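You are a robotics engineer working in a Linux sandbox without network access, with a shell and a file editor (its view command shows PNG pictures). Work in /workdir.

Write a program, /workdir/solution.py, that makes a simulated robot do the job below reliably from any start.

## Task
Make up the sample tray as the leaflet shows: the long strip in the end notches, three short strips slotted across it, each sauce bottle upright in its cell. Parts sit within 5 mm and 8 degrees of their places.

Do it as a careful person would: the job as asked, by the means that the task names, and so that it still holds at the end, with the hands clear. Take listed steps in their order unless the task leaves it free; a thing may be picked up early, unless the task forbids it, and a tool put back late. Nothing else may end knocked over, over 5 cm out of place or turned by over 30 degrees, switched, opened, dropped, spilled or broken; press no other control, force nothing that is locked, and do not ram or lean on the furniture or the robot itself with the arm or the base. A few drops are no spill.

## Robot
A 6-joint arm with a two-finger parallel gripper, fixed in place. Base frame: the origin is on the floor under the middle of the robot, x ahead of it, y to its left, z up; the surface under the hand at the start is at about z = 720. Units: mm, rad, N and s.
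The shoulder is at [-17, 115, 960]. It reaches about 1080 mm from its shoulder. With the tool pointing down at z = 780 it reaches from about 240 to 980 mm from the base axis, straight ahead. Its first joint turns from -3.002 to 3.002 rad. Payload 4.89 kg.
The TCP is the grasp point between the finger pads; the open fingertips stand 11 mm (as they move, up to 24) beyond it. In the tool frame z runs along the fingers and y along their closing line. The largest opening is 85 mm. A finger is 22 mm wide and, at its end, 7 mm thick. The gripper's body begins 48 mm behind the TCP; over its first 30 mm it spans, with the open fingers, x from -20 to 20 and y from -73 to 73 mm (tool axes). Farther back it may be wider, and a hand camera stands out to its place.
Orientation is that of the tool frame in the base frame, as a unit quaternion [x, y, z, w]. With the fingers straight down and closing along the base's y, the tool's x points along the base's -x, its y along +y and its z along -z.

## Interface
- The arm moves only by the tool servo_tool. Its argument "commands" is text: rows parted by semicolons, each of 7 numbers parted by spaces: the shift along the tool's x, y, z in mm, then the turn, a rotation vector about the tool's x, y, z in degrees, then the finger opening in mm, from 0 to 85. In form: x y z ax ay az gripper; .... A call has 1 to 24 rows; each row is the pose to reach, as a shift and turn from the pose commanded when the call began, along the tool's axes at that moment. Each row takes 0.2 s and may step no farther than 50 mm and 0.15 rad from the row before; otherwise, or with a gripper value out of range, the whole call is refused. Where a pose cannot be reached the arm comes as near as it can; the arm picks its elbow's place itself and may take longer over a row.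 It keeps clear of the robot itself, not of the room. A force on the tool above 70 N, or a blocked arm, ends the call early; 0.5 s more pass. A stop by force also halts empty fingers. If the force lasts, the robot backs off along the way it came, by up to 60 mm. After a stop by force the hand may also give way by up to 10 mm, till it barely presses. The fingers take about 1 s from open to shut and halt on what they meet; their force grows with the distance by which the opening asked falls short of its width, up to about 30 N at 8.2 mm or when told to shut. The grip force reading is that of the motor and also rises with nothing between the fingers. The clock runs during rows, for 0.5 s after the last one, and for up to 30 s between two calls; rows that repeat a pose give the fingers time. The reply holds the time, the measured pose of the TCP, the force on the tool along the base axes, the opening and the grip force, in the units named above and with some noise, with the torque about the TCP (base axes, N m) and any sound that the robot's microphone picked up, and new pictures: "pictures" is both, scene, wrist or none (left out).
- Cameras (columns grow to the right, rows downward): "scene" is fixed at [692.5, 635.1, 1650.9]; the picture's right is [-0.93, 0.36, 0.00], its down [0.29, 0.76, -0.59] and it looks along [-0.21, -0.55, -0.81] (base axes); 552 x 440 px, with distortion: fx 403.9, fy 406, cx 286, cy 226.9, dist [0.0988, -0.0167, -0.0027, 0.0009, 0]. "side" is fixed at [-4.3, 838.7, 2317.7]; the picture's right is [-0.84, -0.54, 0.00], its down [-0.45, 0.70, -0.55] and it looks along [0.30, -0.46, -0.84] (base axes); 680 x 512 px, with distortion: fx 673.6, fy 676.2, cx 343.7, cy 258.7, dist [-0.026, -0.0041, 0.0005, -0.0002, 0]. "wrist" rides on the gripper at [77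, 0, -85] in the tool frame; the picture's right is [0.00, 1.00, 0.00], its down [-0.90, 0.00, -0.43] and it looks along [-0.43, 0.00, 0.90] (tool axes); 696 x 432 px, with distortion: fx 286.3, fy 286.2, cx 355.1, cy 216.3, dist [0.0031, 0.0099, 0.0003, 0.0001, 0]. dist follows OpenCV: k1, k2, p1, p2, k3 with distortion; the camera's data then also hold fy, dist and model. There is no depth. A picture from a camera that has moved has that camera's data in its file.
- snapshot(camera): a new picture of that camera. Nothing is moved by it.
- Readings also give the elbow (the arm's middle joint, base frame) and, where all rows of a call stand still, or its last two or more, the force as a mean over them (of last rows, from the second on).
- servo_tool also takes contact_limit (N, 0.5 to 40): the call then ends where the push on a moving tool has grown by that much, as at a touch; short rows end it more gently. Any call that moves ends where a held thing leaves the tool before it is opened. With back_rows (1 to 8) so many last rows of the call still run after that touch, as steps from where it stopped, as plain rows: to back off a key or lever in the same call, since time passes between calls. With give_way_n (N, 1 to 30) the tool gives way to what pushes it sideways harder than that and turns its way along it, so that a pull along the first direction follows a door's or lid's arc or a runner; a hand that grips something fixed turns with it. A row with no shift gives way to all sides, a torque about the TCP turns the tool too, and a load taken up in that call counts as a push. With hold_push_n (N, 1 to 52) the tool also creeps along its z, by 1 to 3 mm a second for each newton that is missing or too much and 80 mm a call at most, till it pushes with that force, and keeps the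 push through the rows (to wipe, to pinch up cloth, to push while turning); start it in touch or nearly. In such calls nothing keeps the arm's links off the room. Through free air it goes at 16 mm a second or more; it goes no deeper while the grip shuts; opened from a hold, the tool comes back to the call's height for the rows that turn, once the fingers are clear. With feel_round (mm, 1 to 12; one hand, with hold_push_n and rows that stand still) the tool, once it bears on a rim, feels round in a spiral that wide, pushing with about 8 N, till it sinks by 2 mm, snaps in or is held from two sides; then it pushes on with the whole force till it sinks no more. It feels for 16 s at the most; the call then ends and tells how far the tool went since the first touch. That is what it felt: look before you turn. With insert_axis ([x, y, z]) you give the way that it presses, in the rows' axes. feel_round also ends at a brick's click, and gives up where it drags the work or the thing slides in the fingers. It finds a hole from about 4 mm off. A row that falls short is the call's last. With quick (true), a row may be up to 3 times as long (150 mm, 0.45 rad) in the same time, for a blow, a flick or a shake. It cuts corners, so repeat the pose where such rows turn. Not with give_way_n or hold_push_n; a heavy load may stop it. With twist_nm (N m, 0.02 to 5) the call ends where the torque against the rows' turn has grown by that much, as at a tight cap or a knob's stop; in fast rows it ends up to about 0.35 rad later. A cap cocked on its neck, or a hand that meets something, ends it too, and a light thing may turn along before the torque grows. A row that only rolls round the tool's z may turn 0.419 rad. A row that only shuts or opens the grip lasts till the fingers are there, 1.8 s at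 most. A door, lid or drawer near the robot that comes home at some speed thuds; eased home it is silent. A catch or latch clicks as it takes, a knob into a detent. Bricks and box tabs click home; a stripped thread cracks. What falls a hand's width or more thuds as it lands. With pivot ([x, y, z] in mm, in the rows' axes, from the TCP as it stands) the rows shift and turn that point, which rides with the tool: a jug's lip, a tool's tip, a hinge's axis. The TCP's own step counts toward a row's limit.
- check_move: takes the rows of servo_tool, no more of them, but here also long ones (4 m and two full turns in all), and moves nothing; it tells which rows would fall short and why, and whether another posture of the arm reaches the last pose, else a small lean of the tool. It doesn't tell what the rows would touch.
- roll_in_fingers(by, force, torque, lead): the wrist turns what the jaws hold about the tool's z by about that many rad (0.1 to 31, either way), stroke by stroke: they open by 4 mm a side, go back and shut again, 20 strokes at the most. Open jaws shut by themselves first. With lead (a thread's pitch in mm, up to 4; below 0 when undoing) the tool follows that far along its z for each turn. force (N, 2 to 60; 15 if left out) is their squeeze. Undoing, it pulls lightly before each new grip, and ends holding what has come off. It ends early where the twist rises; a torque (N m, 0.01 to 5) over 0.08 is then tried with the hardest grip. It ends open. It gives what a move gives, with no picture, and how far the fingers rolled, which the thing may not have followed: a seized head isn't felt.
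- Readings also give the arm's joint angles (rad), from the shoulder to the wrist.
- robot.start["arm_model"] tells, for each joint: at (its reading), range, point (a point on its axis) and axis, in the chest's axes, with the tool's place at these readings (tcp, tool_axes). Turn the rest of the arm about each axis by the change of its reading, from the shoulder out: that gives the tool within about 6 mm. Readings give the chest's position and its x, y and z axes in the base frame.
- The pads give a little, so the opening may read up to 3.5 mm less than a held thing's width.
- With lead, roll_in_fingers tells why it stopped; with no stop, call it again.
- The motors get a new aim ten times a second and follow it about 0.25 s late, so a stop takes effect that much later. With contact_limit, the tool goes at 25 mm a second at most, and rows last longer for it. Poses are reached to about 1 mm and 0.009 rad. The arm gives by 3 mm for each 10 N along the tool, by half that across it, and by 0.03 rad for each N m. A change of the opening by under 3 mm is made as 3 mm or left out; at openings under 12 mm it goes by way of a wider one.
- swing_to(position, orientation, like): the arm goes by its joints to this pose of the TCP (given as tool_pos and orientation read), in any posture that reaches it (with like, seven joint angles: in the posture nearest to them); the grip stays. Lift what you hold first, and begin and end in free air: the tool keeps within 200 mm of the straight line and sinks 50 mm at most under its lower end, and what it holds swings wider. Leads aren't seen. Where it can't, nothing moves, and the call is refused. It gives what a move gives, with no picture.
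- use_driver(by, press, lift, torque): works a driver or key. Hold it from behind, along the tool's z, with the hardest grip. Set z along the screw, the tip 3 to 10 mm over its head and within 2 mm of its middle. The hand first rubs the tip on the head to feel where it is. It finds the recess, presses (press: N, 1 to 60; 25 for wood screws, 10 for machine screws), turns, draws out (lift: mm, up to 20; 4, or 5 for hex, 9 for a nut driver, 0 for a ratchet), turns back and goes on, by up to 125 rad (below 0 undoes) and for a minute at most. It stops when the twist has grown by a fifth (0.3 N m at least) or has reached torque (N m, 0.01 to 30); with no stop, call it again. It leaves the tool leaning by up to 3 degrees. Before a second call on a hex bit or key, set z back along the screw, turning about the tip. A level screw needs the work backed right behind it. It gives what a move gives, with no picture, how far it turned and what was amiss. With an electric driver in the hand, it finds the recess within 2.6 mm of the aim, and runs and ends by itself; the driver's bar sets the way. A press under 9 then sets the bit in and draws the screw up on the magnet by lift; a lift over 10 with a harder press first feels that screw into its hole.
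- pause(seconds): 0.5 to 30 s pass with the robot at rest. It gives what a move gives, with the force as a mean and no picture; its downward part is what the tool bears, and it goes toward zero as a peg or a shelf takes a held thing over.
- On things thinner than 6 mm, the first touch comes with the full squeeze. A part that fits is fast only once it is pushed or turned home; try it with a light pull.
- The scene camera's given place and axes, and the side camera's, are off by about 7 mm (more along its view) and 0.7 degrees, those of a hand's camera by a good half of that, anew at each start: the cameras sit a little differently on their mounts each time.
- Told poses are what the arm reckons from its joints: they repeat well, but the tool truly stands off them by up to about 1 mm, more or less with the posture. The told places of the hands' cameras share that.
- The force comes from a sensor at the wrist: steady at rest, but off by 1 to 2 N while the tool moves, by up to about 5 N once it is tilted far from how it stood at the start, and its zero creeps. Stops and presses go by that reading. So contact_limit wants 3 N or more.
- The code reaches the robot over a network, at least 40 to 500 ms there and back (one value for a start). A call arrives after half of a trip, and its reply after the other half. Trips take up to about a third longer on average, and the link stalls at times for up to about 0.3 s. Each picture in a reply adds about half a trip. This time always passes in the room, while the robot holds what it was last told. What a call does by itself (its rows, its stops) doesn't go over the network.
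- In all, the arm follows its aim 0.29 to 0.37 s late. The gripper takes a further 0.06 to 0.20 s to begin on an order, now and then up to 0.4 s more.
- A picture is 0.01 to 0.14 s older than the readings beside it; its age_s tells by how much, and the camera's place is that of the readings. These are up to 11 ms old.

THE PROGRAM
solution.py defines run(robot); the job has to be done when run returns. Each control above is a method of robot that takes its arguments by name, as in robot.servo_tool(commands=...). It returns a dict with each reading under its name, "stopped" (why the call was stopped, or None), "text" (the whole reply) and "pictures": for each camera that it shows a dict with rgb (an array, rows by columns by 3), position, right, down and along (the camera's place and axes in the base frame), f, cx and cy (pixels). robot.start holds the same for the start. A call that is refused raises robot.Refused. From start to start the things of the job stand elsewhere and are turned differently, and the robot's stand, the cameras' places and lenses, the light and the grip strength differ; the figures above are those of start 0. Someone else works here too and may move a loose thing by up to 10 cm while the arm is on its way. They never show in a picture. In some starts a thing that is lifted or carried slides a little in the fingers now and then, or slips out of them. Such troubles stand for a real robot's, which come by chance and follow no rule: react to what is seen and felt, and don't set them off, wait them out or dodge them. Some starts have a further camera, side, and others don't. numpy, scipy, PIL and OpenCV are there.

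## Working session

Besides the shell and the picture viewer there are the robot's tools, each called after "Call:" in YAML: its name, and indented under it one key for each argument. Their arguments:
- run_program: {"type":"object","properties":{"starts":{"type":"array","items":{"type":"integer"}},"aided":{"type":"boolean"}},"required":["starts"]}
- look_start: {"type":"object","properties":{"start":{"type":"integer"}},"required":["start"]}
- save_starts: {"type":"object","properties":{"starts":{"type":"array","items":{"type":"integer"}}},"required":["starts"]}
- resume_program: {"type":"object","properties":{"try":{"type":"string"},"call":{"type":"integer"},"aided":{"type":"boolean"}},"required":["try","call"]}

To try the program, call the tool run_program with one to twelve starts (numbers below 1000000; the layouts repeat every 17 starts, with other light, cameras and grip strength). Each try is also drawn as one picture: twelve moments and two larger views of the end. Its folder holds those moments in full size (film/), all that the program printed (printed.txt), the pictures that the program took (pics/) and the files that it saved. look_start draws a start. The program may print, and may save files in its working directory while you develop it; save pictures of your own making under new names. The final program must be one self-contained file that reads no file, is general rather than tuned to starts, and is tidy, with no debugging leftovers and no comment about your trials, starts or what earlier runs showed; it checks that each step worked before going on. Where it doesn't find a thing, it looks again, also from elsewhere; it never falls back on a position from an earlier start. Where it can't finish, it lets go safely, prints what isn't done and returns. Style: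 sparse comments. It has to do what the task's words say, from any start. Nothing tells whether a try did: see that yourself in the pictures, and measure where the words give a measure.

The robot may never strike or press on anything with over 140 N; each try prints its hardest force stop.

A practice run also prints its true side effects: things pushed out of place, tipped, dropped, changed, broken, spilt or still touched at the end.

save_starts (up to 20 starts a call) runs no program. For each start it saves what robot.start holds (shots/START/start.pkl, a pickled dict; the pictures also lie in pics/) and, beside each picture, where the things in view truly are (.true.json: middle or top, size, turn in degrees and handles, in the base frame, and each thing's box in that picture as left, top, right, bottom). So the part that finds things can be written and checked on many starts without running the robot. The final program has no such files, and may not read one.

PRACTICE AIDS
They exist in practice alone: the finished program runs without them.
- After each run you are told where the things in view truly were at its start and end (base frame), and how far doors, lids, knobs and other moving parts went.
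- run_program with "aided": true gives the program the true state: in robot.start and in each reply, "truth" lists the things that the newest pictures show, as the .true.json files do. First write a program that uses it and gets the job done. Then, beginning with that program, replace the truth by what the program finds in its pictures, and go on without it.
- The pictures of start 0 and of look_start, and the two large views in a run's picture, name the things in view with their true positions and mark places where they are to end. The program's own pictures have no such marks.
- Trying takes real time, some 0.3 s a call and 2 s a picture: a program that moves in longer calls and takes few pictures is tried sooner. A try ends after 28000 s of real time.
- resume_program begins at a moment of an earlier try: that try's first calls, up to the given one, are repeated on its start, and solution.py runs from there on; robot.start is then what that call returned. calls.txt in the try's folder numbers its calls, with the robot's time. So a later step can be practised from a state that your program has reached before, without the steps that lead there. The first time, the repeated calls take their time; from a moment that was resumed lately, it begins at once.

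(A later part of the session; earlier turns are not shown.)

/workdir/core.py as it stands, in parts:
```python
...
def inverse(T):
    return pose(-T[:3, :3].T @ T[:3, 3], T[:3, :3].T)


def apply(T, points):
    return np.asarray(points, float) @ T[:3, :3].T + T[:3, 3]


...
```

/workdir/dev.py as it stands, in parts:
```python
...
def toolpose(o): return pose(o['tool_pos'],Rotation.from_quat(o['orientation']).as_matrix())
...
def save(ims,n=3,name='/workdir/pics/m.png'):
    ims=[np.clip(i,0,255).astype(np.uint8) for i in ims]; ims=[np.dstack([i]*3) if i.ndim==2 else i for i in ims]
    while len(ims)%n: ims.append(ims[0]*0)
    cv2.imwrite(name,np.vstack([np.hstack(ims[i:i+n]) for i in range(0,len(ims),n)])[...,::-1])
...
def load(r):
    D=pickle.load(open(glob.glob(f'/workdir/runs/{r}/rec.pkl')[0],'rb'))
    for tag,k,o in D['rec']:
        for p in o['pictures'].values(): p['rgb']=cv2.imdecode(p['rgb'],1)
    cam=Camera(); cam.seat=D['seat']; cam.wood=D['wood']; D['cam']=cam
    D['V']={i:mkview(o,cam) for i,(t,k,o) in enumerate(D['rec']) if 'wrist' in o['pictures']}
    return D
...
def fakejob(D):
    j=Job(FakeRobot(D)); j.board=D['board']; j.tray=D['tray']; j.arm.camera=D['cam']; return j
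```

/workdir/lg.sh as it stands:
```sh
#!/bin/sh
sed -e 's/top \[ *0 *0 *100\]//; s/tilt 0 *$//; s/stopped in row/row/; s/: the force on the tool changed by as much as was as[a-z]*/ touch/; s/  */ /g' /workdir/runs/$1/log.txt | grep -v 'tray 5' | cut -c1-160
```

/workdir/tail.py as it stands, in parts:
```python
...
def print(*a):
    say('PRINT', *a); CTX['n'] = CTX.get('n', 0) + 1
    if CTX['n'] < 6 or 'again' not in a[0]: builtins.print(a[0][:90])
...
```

View /workdir/pics/m.png

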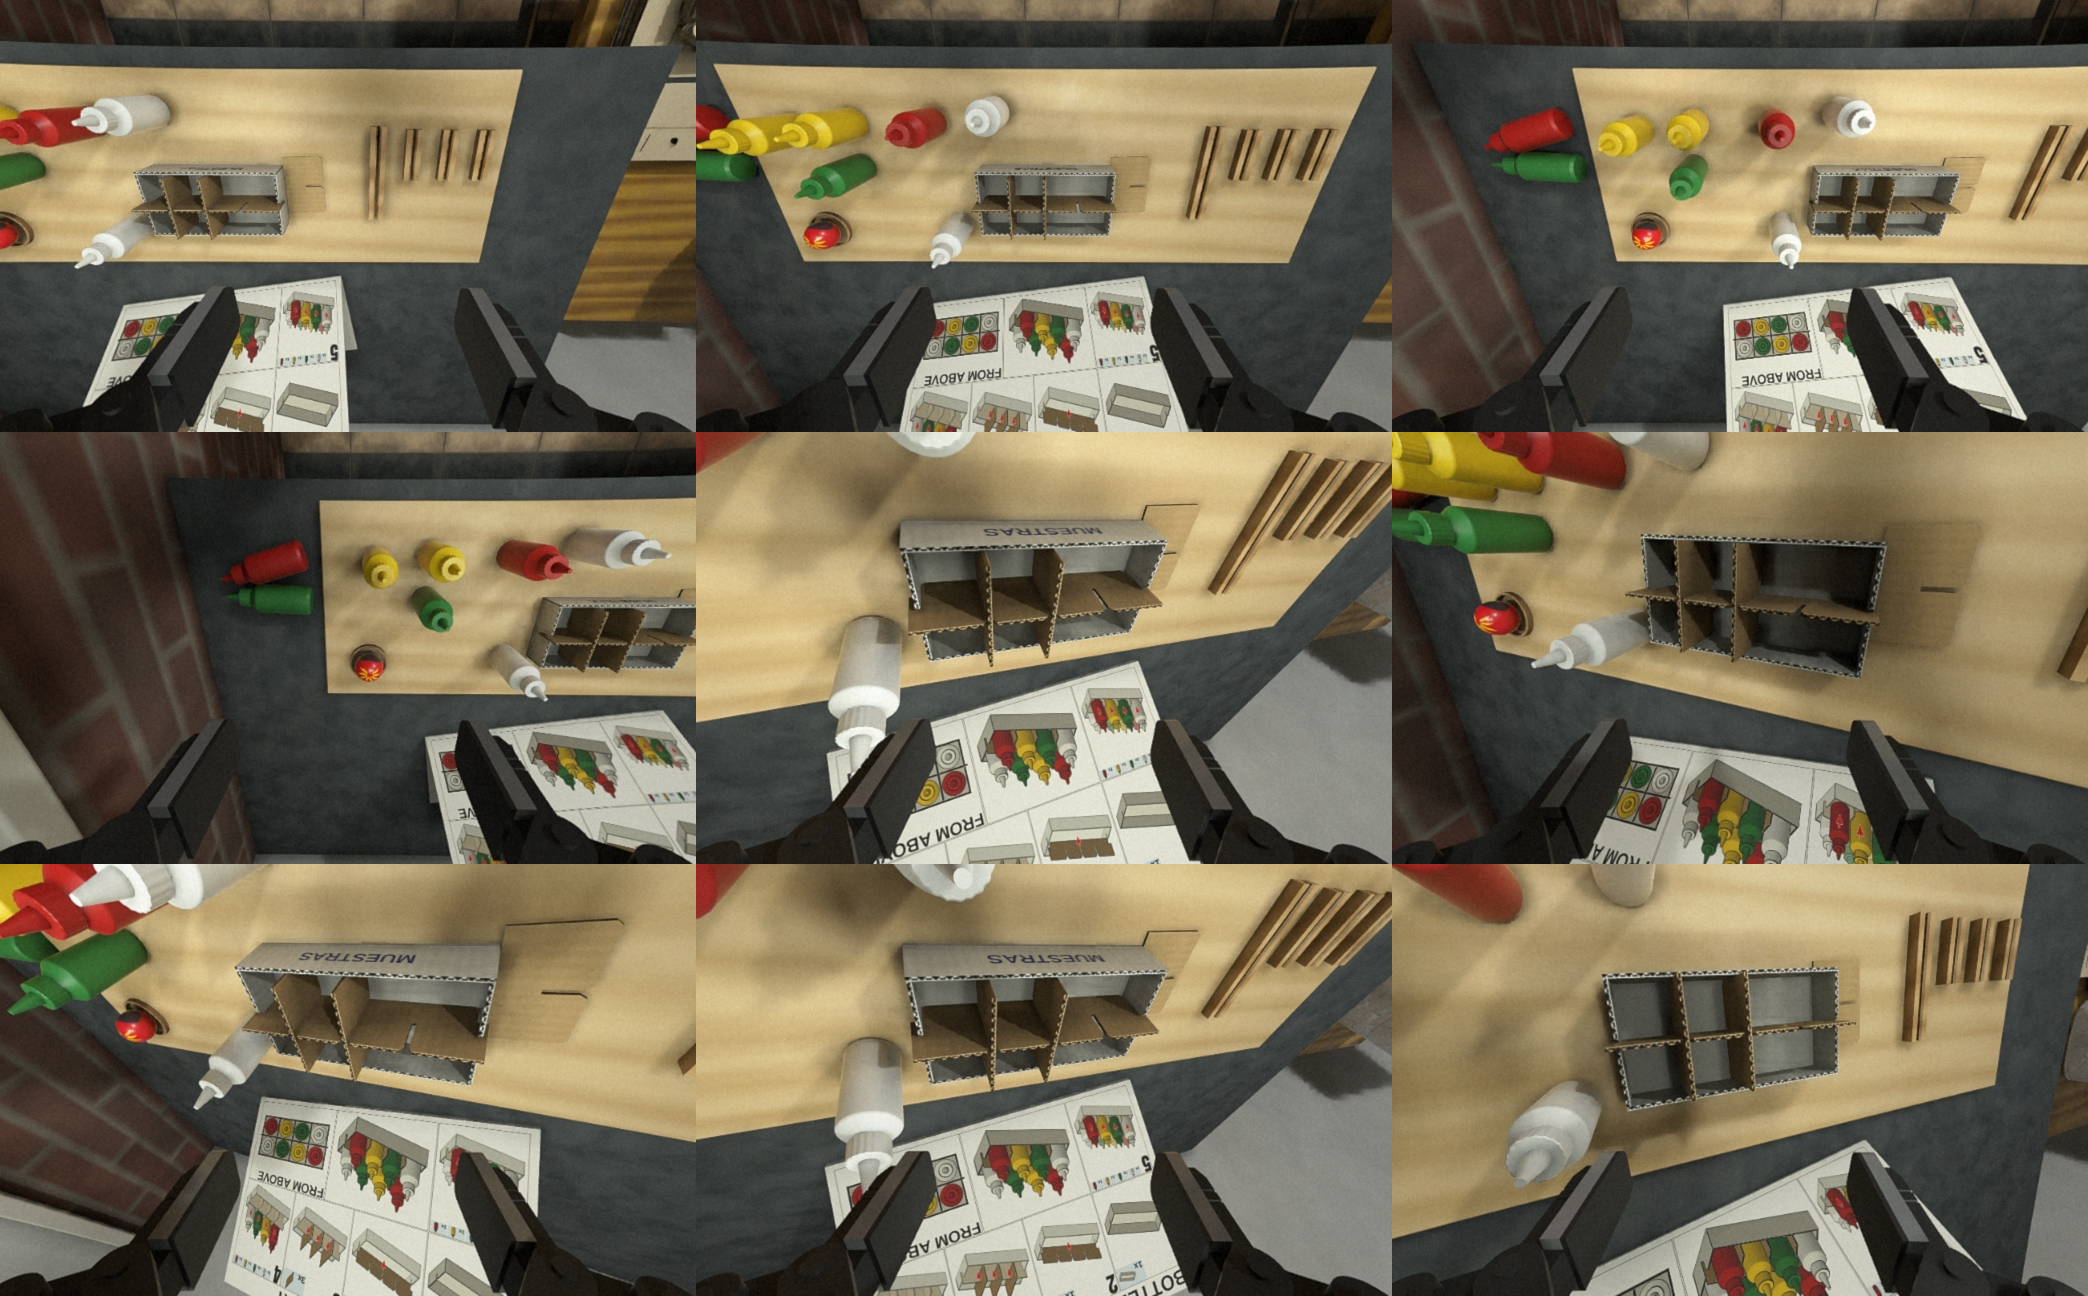

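```bash
cd /workdir; ./lg.sh 013_start48 | grep -v 'measured\| part \| tray \|confirm' | cut -c1-130 | sed -n '8,200p' | head -100
```

```text
 28 stop row 12 touch tcp [26.2 70.3 86.2] F [-0.3, -0.4, 2.0] gap 0.0
 31 stop row 12 touch tcp [ 25.8 -70.3 85.9] F [-0.3, 0.2, 1.6] gap 0.0
 37 inspected short strip [-39.6 284.8 31. ] s=0.62 err [ 1.3 -0.2 0. ] 
 37 take short strip [-39.6 284.8 31. ] s=0.62 err [ 1.3 -0.2 0. ] 
 42 insert short strip
 47 stop row 19 touch tcp [ 46.2 -47.6 58.6] F [0.0, -0.4, 1.0] gap 2.7
 54 inspected short strip [-39.8 334.9 31. ] s=0.61 err [ 1. -0.1 0. ] 
 54 take short strip [-39.8 334.9 31. ] s=0.61 err [ 1. -0.1 0. ] 
 59 insert short strip
 64 stop row 19 touch tcp [45.9 -0.3 59.6] F [0.1, -0.4, 0.7] gap 2.7
 71 inspected short strip [-39.8 384.4 31. ] s=0.61 err [ 1.1 -0.6 0. ] 
 71 take short strip [-39.8 384.4 31. ] s=0.61 err [ 1.1 -0.6 0. ] 
 76 insert short strip
 81 stop row 19 touch tcp [45.6 45.7 61.7] F [0.0, -0.1, -0.2] gap 2.7
 83 press_home short strip
 85 stop row 12 touch tcp [48.3 46.7 86.2] F [-0.6, -0.1, 2.3] gap 0.0
 88 stop row 12 touch tcp [ 4.5 46.3 86. ] F [0.1, 0.1, 1.7] gap 0.0
 92 inspected red bottle [ -82.7 -157.5 62. ] s=0.69 err [ 1. -0.4 -0. ] 
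 92 take red bottle [ -82.7 -157.5 62. ] s=0.69 err [ 1. -0.4 -0. ] 
 97 insert red bottle
102 stop row 15 touch tcp [ 50.6 70.2 111.8] F [-0.2, 0.0, 1.2] gap 25.7
109 inspected yellow bottle [ -80.8 -266.4 62. ] s=0.82 err [ 0.9 -0.4 -0. ] 
109 take yellow bottle [ -80.8 -266.4 62. ] s=0.82 err [ 0.9 -0.4 -0. ] 
114 insert yellow bottle
119 stop row 3 touch tcp [ 51.6 23.6 170.2] F [-0.3, -0.3, 1.8] gap 25.7
122 stop row 4 touch tcp [ 51. 25.4 170.1] F [0.0, -0.4, 1.5] gap 25.7
125 stop row 4 touch tcp [ 51.3 21.4 170. ] F [-0.3, -0.2, 1.9] gap 25.7
128 stop row 3 touch tcp [ 49. 23.5 170. ] F [0.0, 0.0, 1.7] gap 25.7
131 stop row 4 touch tcp [ 53.3 23.1 170.2] F [-0.2, 0.0, 1.8] gap 25.7
134 stop row 3 touch tcp [ 48.5 26. 170. ] F [-0.4, -0.3, 1.4] gap 25.7
137 stop row 4 touch tcp [ 54.3 20.5 170.1] F [-0.2, -0.3, 2.1] gap 25.7
140 stop row 5 touch tcp [ 48. 20.2 166. ] F [-0.1, 0.1, 0.2] gap 25.7
143 stop row 3 touch tcp [ 53.7 25.9 170.1] F [-0.2, -0.2, 1.7] gap 25.7
146 stop row 3 touch tcp [ 51.5 27.7 170.1] F [-0.3, -0.1, 1.5] gap 25.7
149 stop row 17 touch tcp [ 50.6 18.9 112.1] F [-0.3, -0.5, 0.8] gap 25.7
153 inspected green bottle [ -19.2 -270.5 62. ] s=0.58 err [ 1.4 -0.5 -0. ] 
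153 take green bottle [ -19.2 -270.5 62. ] s=0.58 err [ 1.4 -0.5 -0. ] 
158 insert green bottle
163 stop row 15 touch tcp [ 51. -23.9 112.9] F [-0.1, -0.3, 0.9] gap 26.0
167 inspected white bottle [-96.4 -70.3 62. ] s=0.79 err [ 1.3 -0.3 -0. ] 
167 take white bottle [-96.4 -70.3 62. ] s=0.79 err [ 1.3 -0.3 -0. ] 
172 insert white bottle
177 stop row 15 touch tcp [ 51.4 -70.9 117.5] F [0.1, 0.0, 1.5] gap 25.2
181 inspected white bottle [ 72.5 -137.1 62. ] s=0.71 err [ 1.2 -0.2 -0. ] 
181 take white bottle [ 72.5 -137.1 62. ] s=0.71 err [ 1.2 -0.2 -0. ] 
186 insert white bottle
191 stop row 15 touch tcp [ 4.3 70.5 112.3] F [-0.2, -0.1, 0.9] gap 25.2
195 inspected yellow bottle [ -72.8 -342.4 62. ] s=0.75 err [ 0.8 -0.4 -0. ] 
195 take yellow bottle [ -72.8 -342.4 62. ] s=0.75 err [ 0.8 -0.4 -0. ] 
200 insert yellow bottle
205 stop row 15 touch tcp [ 4.2 -23.7 114.7] F [0.2, -0.3, 1.1] gap 25.2
211 inspected green bottle [ -21.5 -499.1 8.2] top [ -5 -100 1] s=0.93 err [ 1.1 -1.1 0.2] tilt 90
211 stand_up green bottle [ -21.5 -499.1 8.2] top [ -5 -100 1] s=0.93 err [ 1.1 -1.1 0.2] tilt 90
211 take green bottle [ -21.5 -499.1 8.2] top [ -5 -100 1] s=0.93 err [ 1.1 -1.1 0.2] tilt 90 
214 stop row 10 touch tcp [ -22.1 -524.7 34.2] F [0.2, 0.3, 1.2] gap 34.3
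214 PRINT Trying again: the fingers met something short of the green bottle
216 survey
224 others [[85.0, -350.0, 0.0]]
227 inspected green bottle [ -22.3 -499. 7.8] top [ -3 -100 0] s=0.97 err [ 0.3 -1. -0.2] tilt 90
227 stand_up green bottle [ -22.3 -499. 7.8] top [ -3 -100 0] s=0.97 err [ 0.3 -1. -0.2] tilt 90
227 take green bottle [ -22.3 -499. 7.8] top [ -3 -100 0] s=0.97 err [ 0.3 -1. -0.2] tilt 90 
230 stop row 13 touch tcp [ -23.1 -529.8 14.5] F [0.2, 1.6, 1.3] gap 33.7
233 set_down 
237 stop row 13 touch tcp [ -49.4 -276.8 28. ] F [0.4, 0.9, 1.5] gap 25.2
245 inspected green bottle [ -48.6 -245.4 20.5] top [ -1 -100 -1] s=0.90 err [ 1.1 -1.4 0.5] tilt 90
245 stand_up green bottle [ -48.6 -245.4 20.5] top [ -1 -100 -1] s=0.90 err [ 1.1 -1.4 0.5] tilt 90
245 take green bottle [ -48.6 -245.4 20.5] top [ -1 -100 -1] s=0.90 err [ 1.1 -1.4 0.5] tilt 90 
250 set_down 
255 stop row 14 touch tcp [ -49.3 -248. 50.1] F [-0.6, -1.2, 0.2] gap 40.5
262 inspected green bottle [ -48.3 -242.8 62. ] s=0.56 err [ 1.4 0.2 -0. ] 
262 take green bottle [ -48.3 -242.8 62. ] s=0.56 err [ 1.4 0.2 -0. ] 
267 insert green bottle
272 stop row 15 touch tcp [ 4. 23.5 113. ] F [0.6, -0.3, 1.1] gap 25.7
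279 inspected red bottle [ -73.8 -504.2 8.7] top [ 19 -98 0] s=0.96 err [ 0.8 -0.2 0.7] tilt 90
279 stand_up red bottle [ -73.8 -504.2 8.7] top [ 19 -98 0] s=0.96 err [ 0.8 -0.2 0.7] tilt 90
279 take red bottle [ -73.8 -504.2 8.7] top [ 19 -98 0] s=0.96 err [ 0.8 -0.2 0.7] tilt 90 
284 set_down 
288 stop row 14 touch tcp [ -49.4 -228.6 25.6] F [0.0, 0.0, 0.9] gap 40.0
296 inspected red bottle [ -48.8 -245.7 20.6] top [ 1 -100 -1] s=0.94 err [ 0.8 -0.7 0.6] tilt 90
296 stand_up red bottle [ -48.8 -245.7 20.6] top [ 1 -100 -1] s=0.94 err [ 0.8 -0.7 0.6] tilt 90
296 take red bottle [ -48.8 -245.7 20.6] top [ 1 -100 -1] s=0.94 err [ 0.8 -0.7 0.6] tilt 90 
301 set_down 
306 stop row 14 touch tcp [ -49.5 -248.4 49.8] F [-0.3, -1.5, 0.1] gap 40.5
313 inspected red bottle [ -48.8 -244.2 62. ] s=0.72 err [ 0.9 -0.2 -0. ] 
313 take red bottle [ -48.8 -244.2 62. ] s=0.72 err [ 0.9 -0.2 -0. ] 
318 insert red bottle
323 stop row 15 touch tcp [ 4.5 -70.2 112.9] F [-0.3, 0.0, 0.8] gap 25.7
326 review
332 inspected red bottle [52.5 65.5 66. ] s=0.73 err [ 1.3 -0.5 0. ] 
332 take red bottle [52.5 65.5 66. ] s=0.73 err [ 1.3 -0.5 0. ] 
337 insert red bottle
342 stop row 15 touch tcp [ 51.3 70.3 113.2] F [0.3, -0.1, 1.0] gap 25.7
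345 review
351 inspected yellow bottle [51. 19.4 66. ] s=0.71 err [ 1.8 -0.6 -0. ] 
351 take yellow bottle [51. 19.4 66. ] s=0.71 err [ 1.8 -0.6 -0. ] 
356 insert yellow bottle
360 stop row 24 touch tcp [ 52. 23.6 170.1] F [0.1, -0.4, 1.1] gap 25.7
363 stop row 4 touch tcp [ 51.4 25.9 170.1] F [0.0, 0.1, 1.7] gap 25.7
366 stop row 17 touch tcp [ 51.4 21.7 112.3] F [-0.2, 0.0, 0.4] gap 25.7
369 review
```

```bash
cd /workdir; ./lg.sh 013_start18 | grep -v 'measured\| tray \|confirm' | cut -c1-130 | sed -n '/left the tool/,$p' | head -40
```

```text
 54 stop row 4: the held thing left the tool; the commanded pose is tcp [-19. 335.3 86.4] F [-0.2, 0.7, -0.5] gap 0.0
 56 survey
 64 part red bottle [ -61.8 -106.2 62. ] s=0.94 err [-0.6 0.1 -0. ] 
 64 part yellow bottle [-124. -291.4 62. ] s=0.92 err [-0.8 -0.1 -0. ] 
 64 part yellow bottle [ 65.4 -270.6 62. ] s=0.86 err [-0.4 -0.2 -0. ] 
 64 part green bottle [ -76.8 -383.8 62. ] s=0.79 err [-0.5 -0.5 -0. ] 
 64 part green bottle [ -4.7 -276.5 62. ] s=0.76 err [-0.4 -0.1 -0. ] 
 64 part white bottle [ 78.2 -201.5 62. ] s=0.71 err [-0.6 -0.1 -0. ] 
 64 part white bottle [ 54.2 -131.2 62. ] s=0.64 err [-0.6 0.2 -0. ] 
 64 part red bottle [ 14.3 -421.6 50. ] s=0.64 err [ 1.6 -4.3 -12. ] 
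 64 part short strip [-40. 384.2 31. ] s=0.62 err [-1.1 -0.4 -0. ] 
 64 part short strip [-37.1 334.2 31. ] s=0.45 err [-1.1 -0.4 -0. ] 
 64 others [[85.0, -352.0, 0.0]]
 67 inspected short strip [-36.6 334.8 31. ] s=0.63 err [-0.6 0.2 -0. ] 
 67 take short strip [-36.6 334.8 31. ] s=0.63 err [-0.6 0.2 -0. ] 
 72 insert short strip
 77 stop row 19 touch tcp [45.4 -0.2 59.5] F [-0.1, 0.3, 1.3] gap 2.7
 84 inspected short strip [-39.4 384.5 31. ] s=0.69 err [-0.4 -0.2 -0. ] 
 84 take short strip [-39.4 384.5 31. ] s=0.69 err [-0.4 -0.2 -0. ] 
 89 insert short strip
 94 stop row 19 touch tcp [46. 46.8 58.9] F [0.8, -0.1, 1.3] gap 2.7
 99 inspected red bottle [ -61.1 -106.3 62. ] s=0.70 err [ 0.1 0.1 -0. ] 
 99 take red bottle [ -61.1 -106.3 62. ] s=0.70 err [ 0.1 0.1 -0. ] 
104 insert red bottle
109 stop row 15 touch tcp [ 48.9 71.2 113.1] F [-0.1, 0.2, 1.4] gap 25.2
113 inspected yellow bottle [ 65.9 -270.3 62. ] s=0.76 err [ 0.1 0.1 -0. ] 
113 take yellow bottle [ 65.9 -270.3 62. ] s=0.76 err [ 0.1 0.1 -0. ] 
118 insert yellow bottle
123 stop row 15 touch tcp [ 49.1 23.8 112.6] F [0.5, 0.1, 1.2] gap 26.1
127 inspected green bottle [ -3.8 -276.2 62. ] s=0.57 err [ 0.5 0.2 -0. ] 
127 take green bottle [ -3.8 -276.2 62. ] s=0.57 err [ 0.5 0.2 -0. ] 
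132 insert green bottle
137 stop row 15 touch tcp [ 49. -23.3 112.9] F [0.2, -0.8, 1.3] gap 25.5
141 inspected white bottle [ 55. -131.2 62. ] s=0.85 err [ 0.1 0.2 -0. ] 
141 take white bottle [ 55. -131.2 62. ] s=0.85 err [ 0.1 0.2 -0. ] 
146 insert white bottle
151 stop row 15 touch tcp [ 49.2 -70.7 112.3] F [0.2, -0.2, 1.5] gap 26.1
155 inspected white bottle [ 78.8 -201.3 62. ] s=0.79 err [ 0.1 0.1 -0. ] 
155 take white bottle [ 78.8 -201.3 62. ] s=0.79 err [ 0.1 0.1 -0. ] 
160 insert white bottle
```

```bash
cd /workdir; ./lg.sh 013_start48 | grep  'measured' | cut -c1-130 | head -24; cat > t19.py <<'E'
from dev import *
D=load('013_start48'); j=fakejob(D); R=D['rec']
B=inverse(j.board)
ks=[i for i in D['V'] if 76<i<153]
print([(i,R[i][0]) for i in ks])
for i in ks:
    tr=R[i][2].get('truth') or []
    print(i,[(t['name'][:6],apply(B,t['centre']).round(1).tolist()[:2],t['yaw']) for t in tr if ('short' in t['name'] or 'red' in t['name']) and abs(apply(B,t['centre'])[1])<100])
E
python t19.py
```

```text
 34 measured long strip [25.5 -1.1 32.6] top [ -1 -1 100] s=0.89 err [ 1.2 -1.1 -0.4] tilt 0 off [-0.1 0. -0.4]
 51 measured short strip [ 25.2 -47.3 32.9] top [ 0 1 100] s=0.72 err [-0. -0.3 -0.1] tilt 0 off [-0.4 0.6 -0.1]
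 68 measured short strip [25.8 -1. 33.1] top [ -1 0 100] s=0.65 err [ 0.6 -1. 0.1] tilt 0 off [0.2 0.1 0.1]
 91 measured short strip [27.5 45.7 33.4] top [ 0 1 100] s=0.83 err [ 1.3 -0.3 0.4] tilt 0 off [ 0.9 -0.2 0.4]
105 measured red bottle [48. 68.5 66. ] s=0.00 err [-3.2 7.5 0. ] tilt 0 off [-2.5 -1.4 0. ]
108 measured red bottle [52.4 61.7 66. ] s=0.84 err [1.2 0.7 0. ] tilt 0 off [ 1.9 -8.2 0. ]
152 measured yellow bottle [50.4 19.2 66. ] s=0.91 err [ 1.2 -0.8 -0. ] tilt 0 off [-0.5 -3.8 0. ]
166 measured green bottle [ 49.7 -25. 66. ] s=0.89 err [ 1.4 -0. -0. ] tilt 0 off [-1. -1.1 0. ]
180 measured white bottle [ 50.8 -70.6 66. ] s=0.76 err [ 0.6 -0.6 -0. ] tilt 0 off [ 0.7 0.4 -0. ]
194 measured white bottle [ 4.4 70.7 66. ] s=0.77 err [ 2.1 -0.3 0. ] tilt 0 off [ 0.5 0.5 -0. ]
208 measured yellow bottle [ 3.4 -23.6 66. ] s=0.81 err [ 1.2 -0.6 -0. ] tilt 0 off [-0.3 0.3 0. ]
224 measured red bottle [52.3 66. 66. ] s=0.88 err [1.1 0. 0. ] tilt 0 off [ 1.3 -4.3 0. ]
224 measured yellow bottle [50.5 19.5 66. ] s=0.94 err [ 1.3 -0.5 -0. ] tilt 0 off [-0.4 -3.8 0. ]
224 measured green bottle [ 49.6 -25. 66. ] s=0.86 err [ 1.4 -0.1 -0. ] tilt 0 off [-1.2 -1.4 0. ]
224 measured white bottle [ 51.4 -71. 66. ] s=0.77 err [ 1.1 -1.1 -0. ] tilt 0 off [ 0.7 -0.4 0. ]
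224 measured white bottle [ 3.7 71.4 66. ] s=0.84 err [1.4 0.4 0. ] tilt 0 off [-0.4 1. 0. ]
224 measured yellow bottle [ 3. -23.4 66. ] s=0.93 err [ 0.8 -0.5 -0. ] tilt 0 off [-0.8 0.1 0. ]
224 measured green bottle [ 3.9 23.5 66. ] s=0.00 err [-44.3 48.5 -0. ] tilt 0 off [0. 0. 0.]
224 measured red bottle [ 3.7 -70.5 66. ] s=0.00 err [ -47.6 -136.5 -0. ] tilt 0 off [0. 0. 0.]
275 measured green bottle [ 2.9 22.8 66. ] s=0.66 err [ 1.7 -0.2 -0. ] tilt 0 off [-1.2 -0.4 0. ]
326 measured red bottle [ 3.9 -70.7 66. ] s=0.68 err [ 0.6 0.3 -0. ] tilt 0 off [ 0.5 -0.1 -0. ]
331 measured red bottle [52.5 65.8 66. ] s=0.85 err [ 1.3 -0.2 0. ] tilt 0 off [ 1.7 -4.5 0. ]
345 measured red bottle [50.4 70.5 66. ] s=0.73 err [ 1.2 -0.5 0. ] tilt 0 off [-0.5 0.4 -0. ]
350 measured red bottle [50.7 70.9 66. ] s=0.92 err [ 1.5 -0.1 -0. ] tilt 0 off [-0.1 0.7 0. ]
[(78, 'insert'), (82, 'insert'), (90, 'confirm'), (91, 'inspect'), (98, 'insert'), (104, 'insert'), (106, 'confirm'), (107, 'confirm'), (108, 'inspect'), (115, 'insert'), (151, 'insert'), (152, 'inspect')]
78 [('short ', [25.3, -47.0], 0.0), ('short ', [25.2, 0.0], 0.0), ('short ', [25.2, 46.0], 0.0)]
82 [('short ', [25.3, -47.0], 0.0), ('short ', [25.2, 0.0], 0.0), ('short ', [25.2, 46.0], 0.0)]
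90 [('short ', [26.3, -48.0], 0.0), ('short ', [26.2, -1.0], 0.0), ('short ', [26.2, 46.0], 0.0)]
91 [('short ', [26.3, -48.0], 0.0), ('short ', [26.2, -1.0], 0.0), ('short ', [26.2, 46.0], 0.0)]
98 [('short ', [26.3, -48.0], 0.0), ('short ', [26.2, -1.0], 0.0), ('short ', [26.2, 46.0], 0.0), ('red sa', [49.2, 70.0], 151.0)]
104 [('short ', [26.3, -48.0], 0.0), ('short ', [26.2, -1.0], 0.0), ('short ', [26.2, 46.0], -15.0), ('red sa', [51.2, 61.0], 156.0)]
106 [('short ', [26.3, -48.0], 0.0), ('short ', [26.2, -1.0], 0.0), ('short ', [26.2, 46.0], -15.0), ('red sa', [51.2, 61.0], 156.0)]
107 [('short ', [26.3, -48.0], 0.0), ('short ', [26.2, -1.0], 0.0), ('short ', [26.2, 46.0], -15.0), ('red sa', [51.2, 61.0], 156.0)]
108 [('short ', [26.3, -48.0], 0.0), ('short ', [26.2, -1.0], 0.0), ('short ', [26.2, 46.0], -15.0), ('red sa', [51.2, 61.0], 156.0)]
115 [('short ', [26.3, -48.0], 0.0), ('short ', [26.2, -1.0], 0.0), ('short ', [26.2, 46.0], -15.0), ('red sa', [51.2, 61.0], 156.0)]
151 [('short ', [26.3, -48.0], 0.0), ('short ', [26.2, -1.0], -4.0), ('short ', [26.2, 46.0], -10.0), ('red sa', [51.2, 64.0], 155.0)]
152 [('short ', [26.3, -48.0], 0.0), ('short ', [26.2, -1.0], -4.0), ('short ', [26.2, 46.0], -10.0), ('red sa', [51.2, 64.0], 155.0)]
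```

```bash
cd /workdir; cat > t19.py <<'E'
from dev import *
D=load('013_start48'); j=fakejob(D); R=D['rec']
B=inverse(j.board)
for i in range(91,106):
    tag,k,o=R[i]; T=toolpose(o)
    print(i,tag,'tcp',apply(B,T[:3,3]).round(1),'x',(B[:3,:3]@T[:3,0]).round(2),'gap',o['finger_gap'],o['grip_force'],o['force'],o['torque'],o['t'],o.get('sound'))
print(R[102][2]['text']);
save([D['V'][i].rgb for i in (98,104,106,115)],2)
E
python t19.py
```

```text
91 inspect tcp [ -59.4 -157.3  175.7] x [-1. -0. -0.] gap 85.2 0.1 [-0.2, 0.1, -0.1] [-0.03, 0.0, -0.01] 191.8 None
92 take tcp [ -82.6 -157.3  165.6] x [-1.   -0.   -0.01] gap 48.5 0.0 [0.4, -0.1, 0.1] [0.03, 0.09, 0.02] 192.9 None
93 take tcp [ -82.3 -157.3  158.1] x [-1. -0. -0.] gap 48.5 0.1 [-0.4, -0.2, 0.3] [0.02, -0.03, 0.02] 193.8 None
94 take tcp [ -82.3 -157.4  108.3] x [-1. -0. -0.] gap 48.5 0.2 [-0.5, -0.4, 0.6] [0.05, -0.05, 0.01] 197.1 None
95 take tcp [ -82.5 -157.3  108. ] x [-1. -0. -0.] gap 26.0 25.8 [-0.1, -0.1, 0.8] [0.04, 0.0, 0.01] 198.6 None
96 take tcp [ -82.7 -157.   138. ] x [-1. -0. -0.] gap 26.0 25.8 [-0.3, -0.3, -0.6] [0.04, -0.02, -0.03] 200.1 None
97 insert tcp [ -82.7 -157.2  256.5] x [-1. -0. -0.] gap 26.0 25.4 [0.0, -0.2, -1.0] [0.04, 0.02, 0.0] 201.8 None
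98 insert tcp [ 50.3  69.8 262.5] x [-1. -0. -0.] gap 26.0 25.3 [-0.2, -0.3, -0.2] [0.07, -0.02, 0.0] 204.6 None
99 insert tcp [ 51.1  70.2 262.3] x [-1. -0. -0.] gap 26.0 26.1 [-0.5, -0.5, -0.2] [0.08, -0.06, 0.0] 205.6 None
100 insert tcp [ 51.2  70.3 167.7] x [-1.    0.01 -0.  ] gap 25.7 26.3 [-0.4, 0.0, 0.5] [0.02, -0.03, 0.02] 211.1 None
101 insert tcp [ 50.6  70.2 111.8] x [-1.    0.01 -0.  ] gap 25.7 26.0 [-0.2, 0.0, 1.2] [-0.03, -0.04, 0.01] 214.9 None
102 insert tcp [ 50.8  70.  112.7] x [-1.    0.01 -0.  ] gap 25.7 25.9 [-0.2, -0.3, 0.5] [0.05, -0.03, 0.0] 215.9 None
103 insert tcp [ 50.8  70.  112.7] x [-1.    0.01 -0.  ] gap 33.2 0.2 [-0.4, -0.1, 0.5] [0.03, -0.05, 0.01] 217.6 None
104 insert tcp [ 50.7  70.1 173.2] x [-1.    0.01 -0.  ] gap 33.2 0.0 [0.1, -0.1, -0.6] [0.01, 0.03, -0.02] 219.5 None
105 confirm tcp [ 50.6  70.2 177.1] x [-1.    0.01 -0.  ] gap 33.2 0.1 [-0.1, 0.0, -0.5] [0.01, -0.02, -0.01] 220.6 None
t: 215.9
tool_pos: [726.6, 252.0, 844.7]
orientation: [0.003, 1.0, 0.0, 0.002]
force: [-0.2, -0.3, 0.5]
torque: [0.05, -0.03, 0.0]
finger_gap: 25.7
grip_force: 25.9
joint angles: [0.173, 0.674, 0.0, 1.449, 2.126, 1.573, 0.178]
elbow: [319.9, 51.8, 1291.8]
joints allow a turn about the tool's z of: [2.793, -3.142]
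chest position: [-0.1, 0.1, 960.1]
chest axes: [[1.0, 0.0, 0.0], [0.0, 1.0, 0.0], [0.0, 0.0, 1.0]]
```

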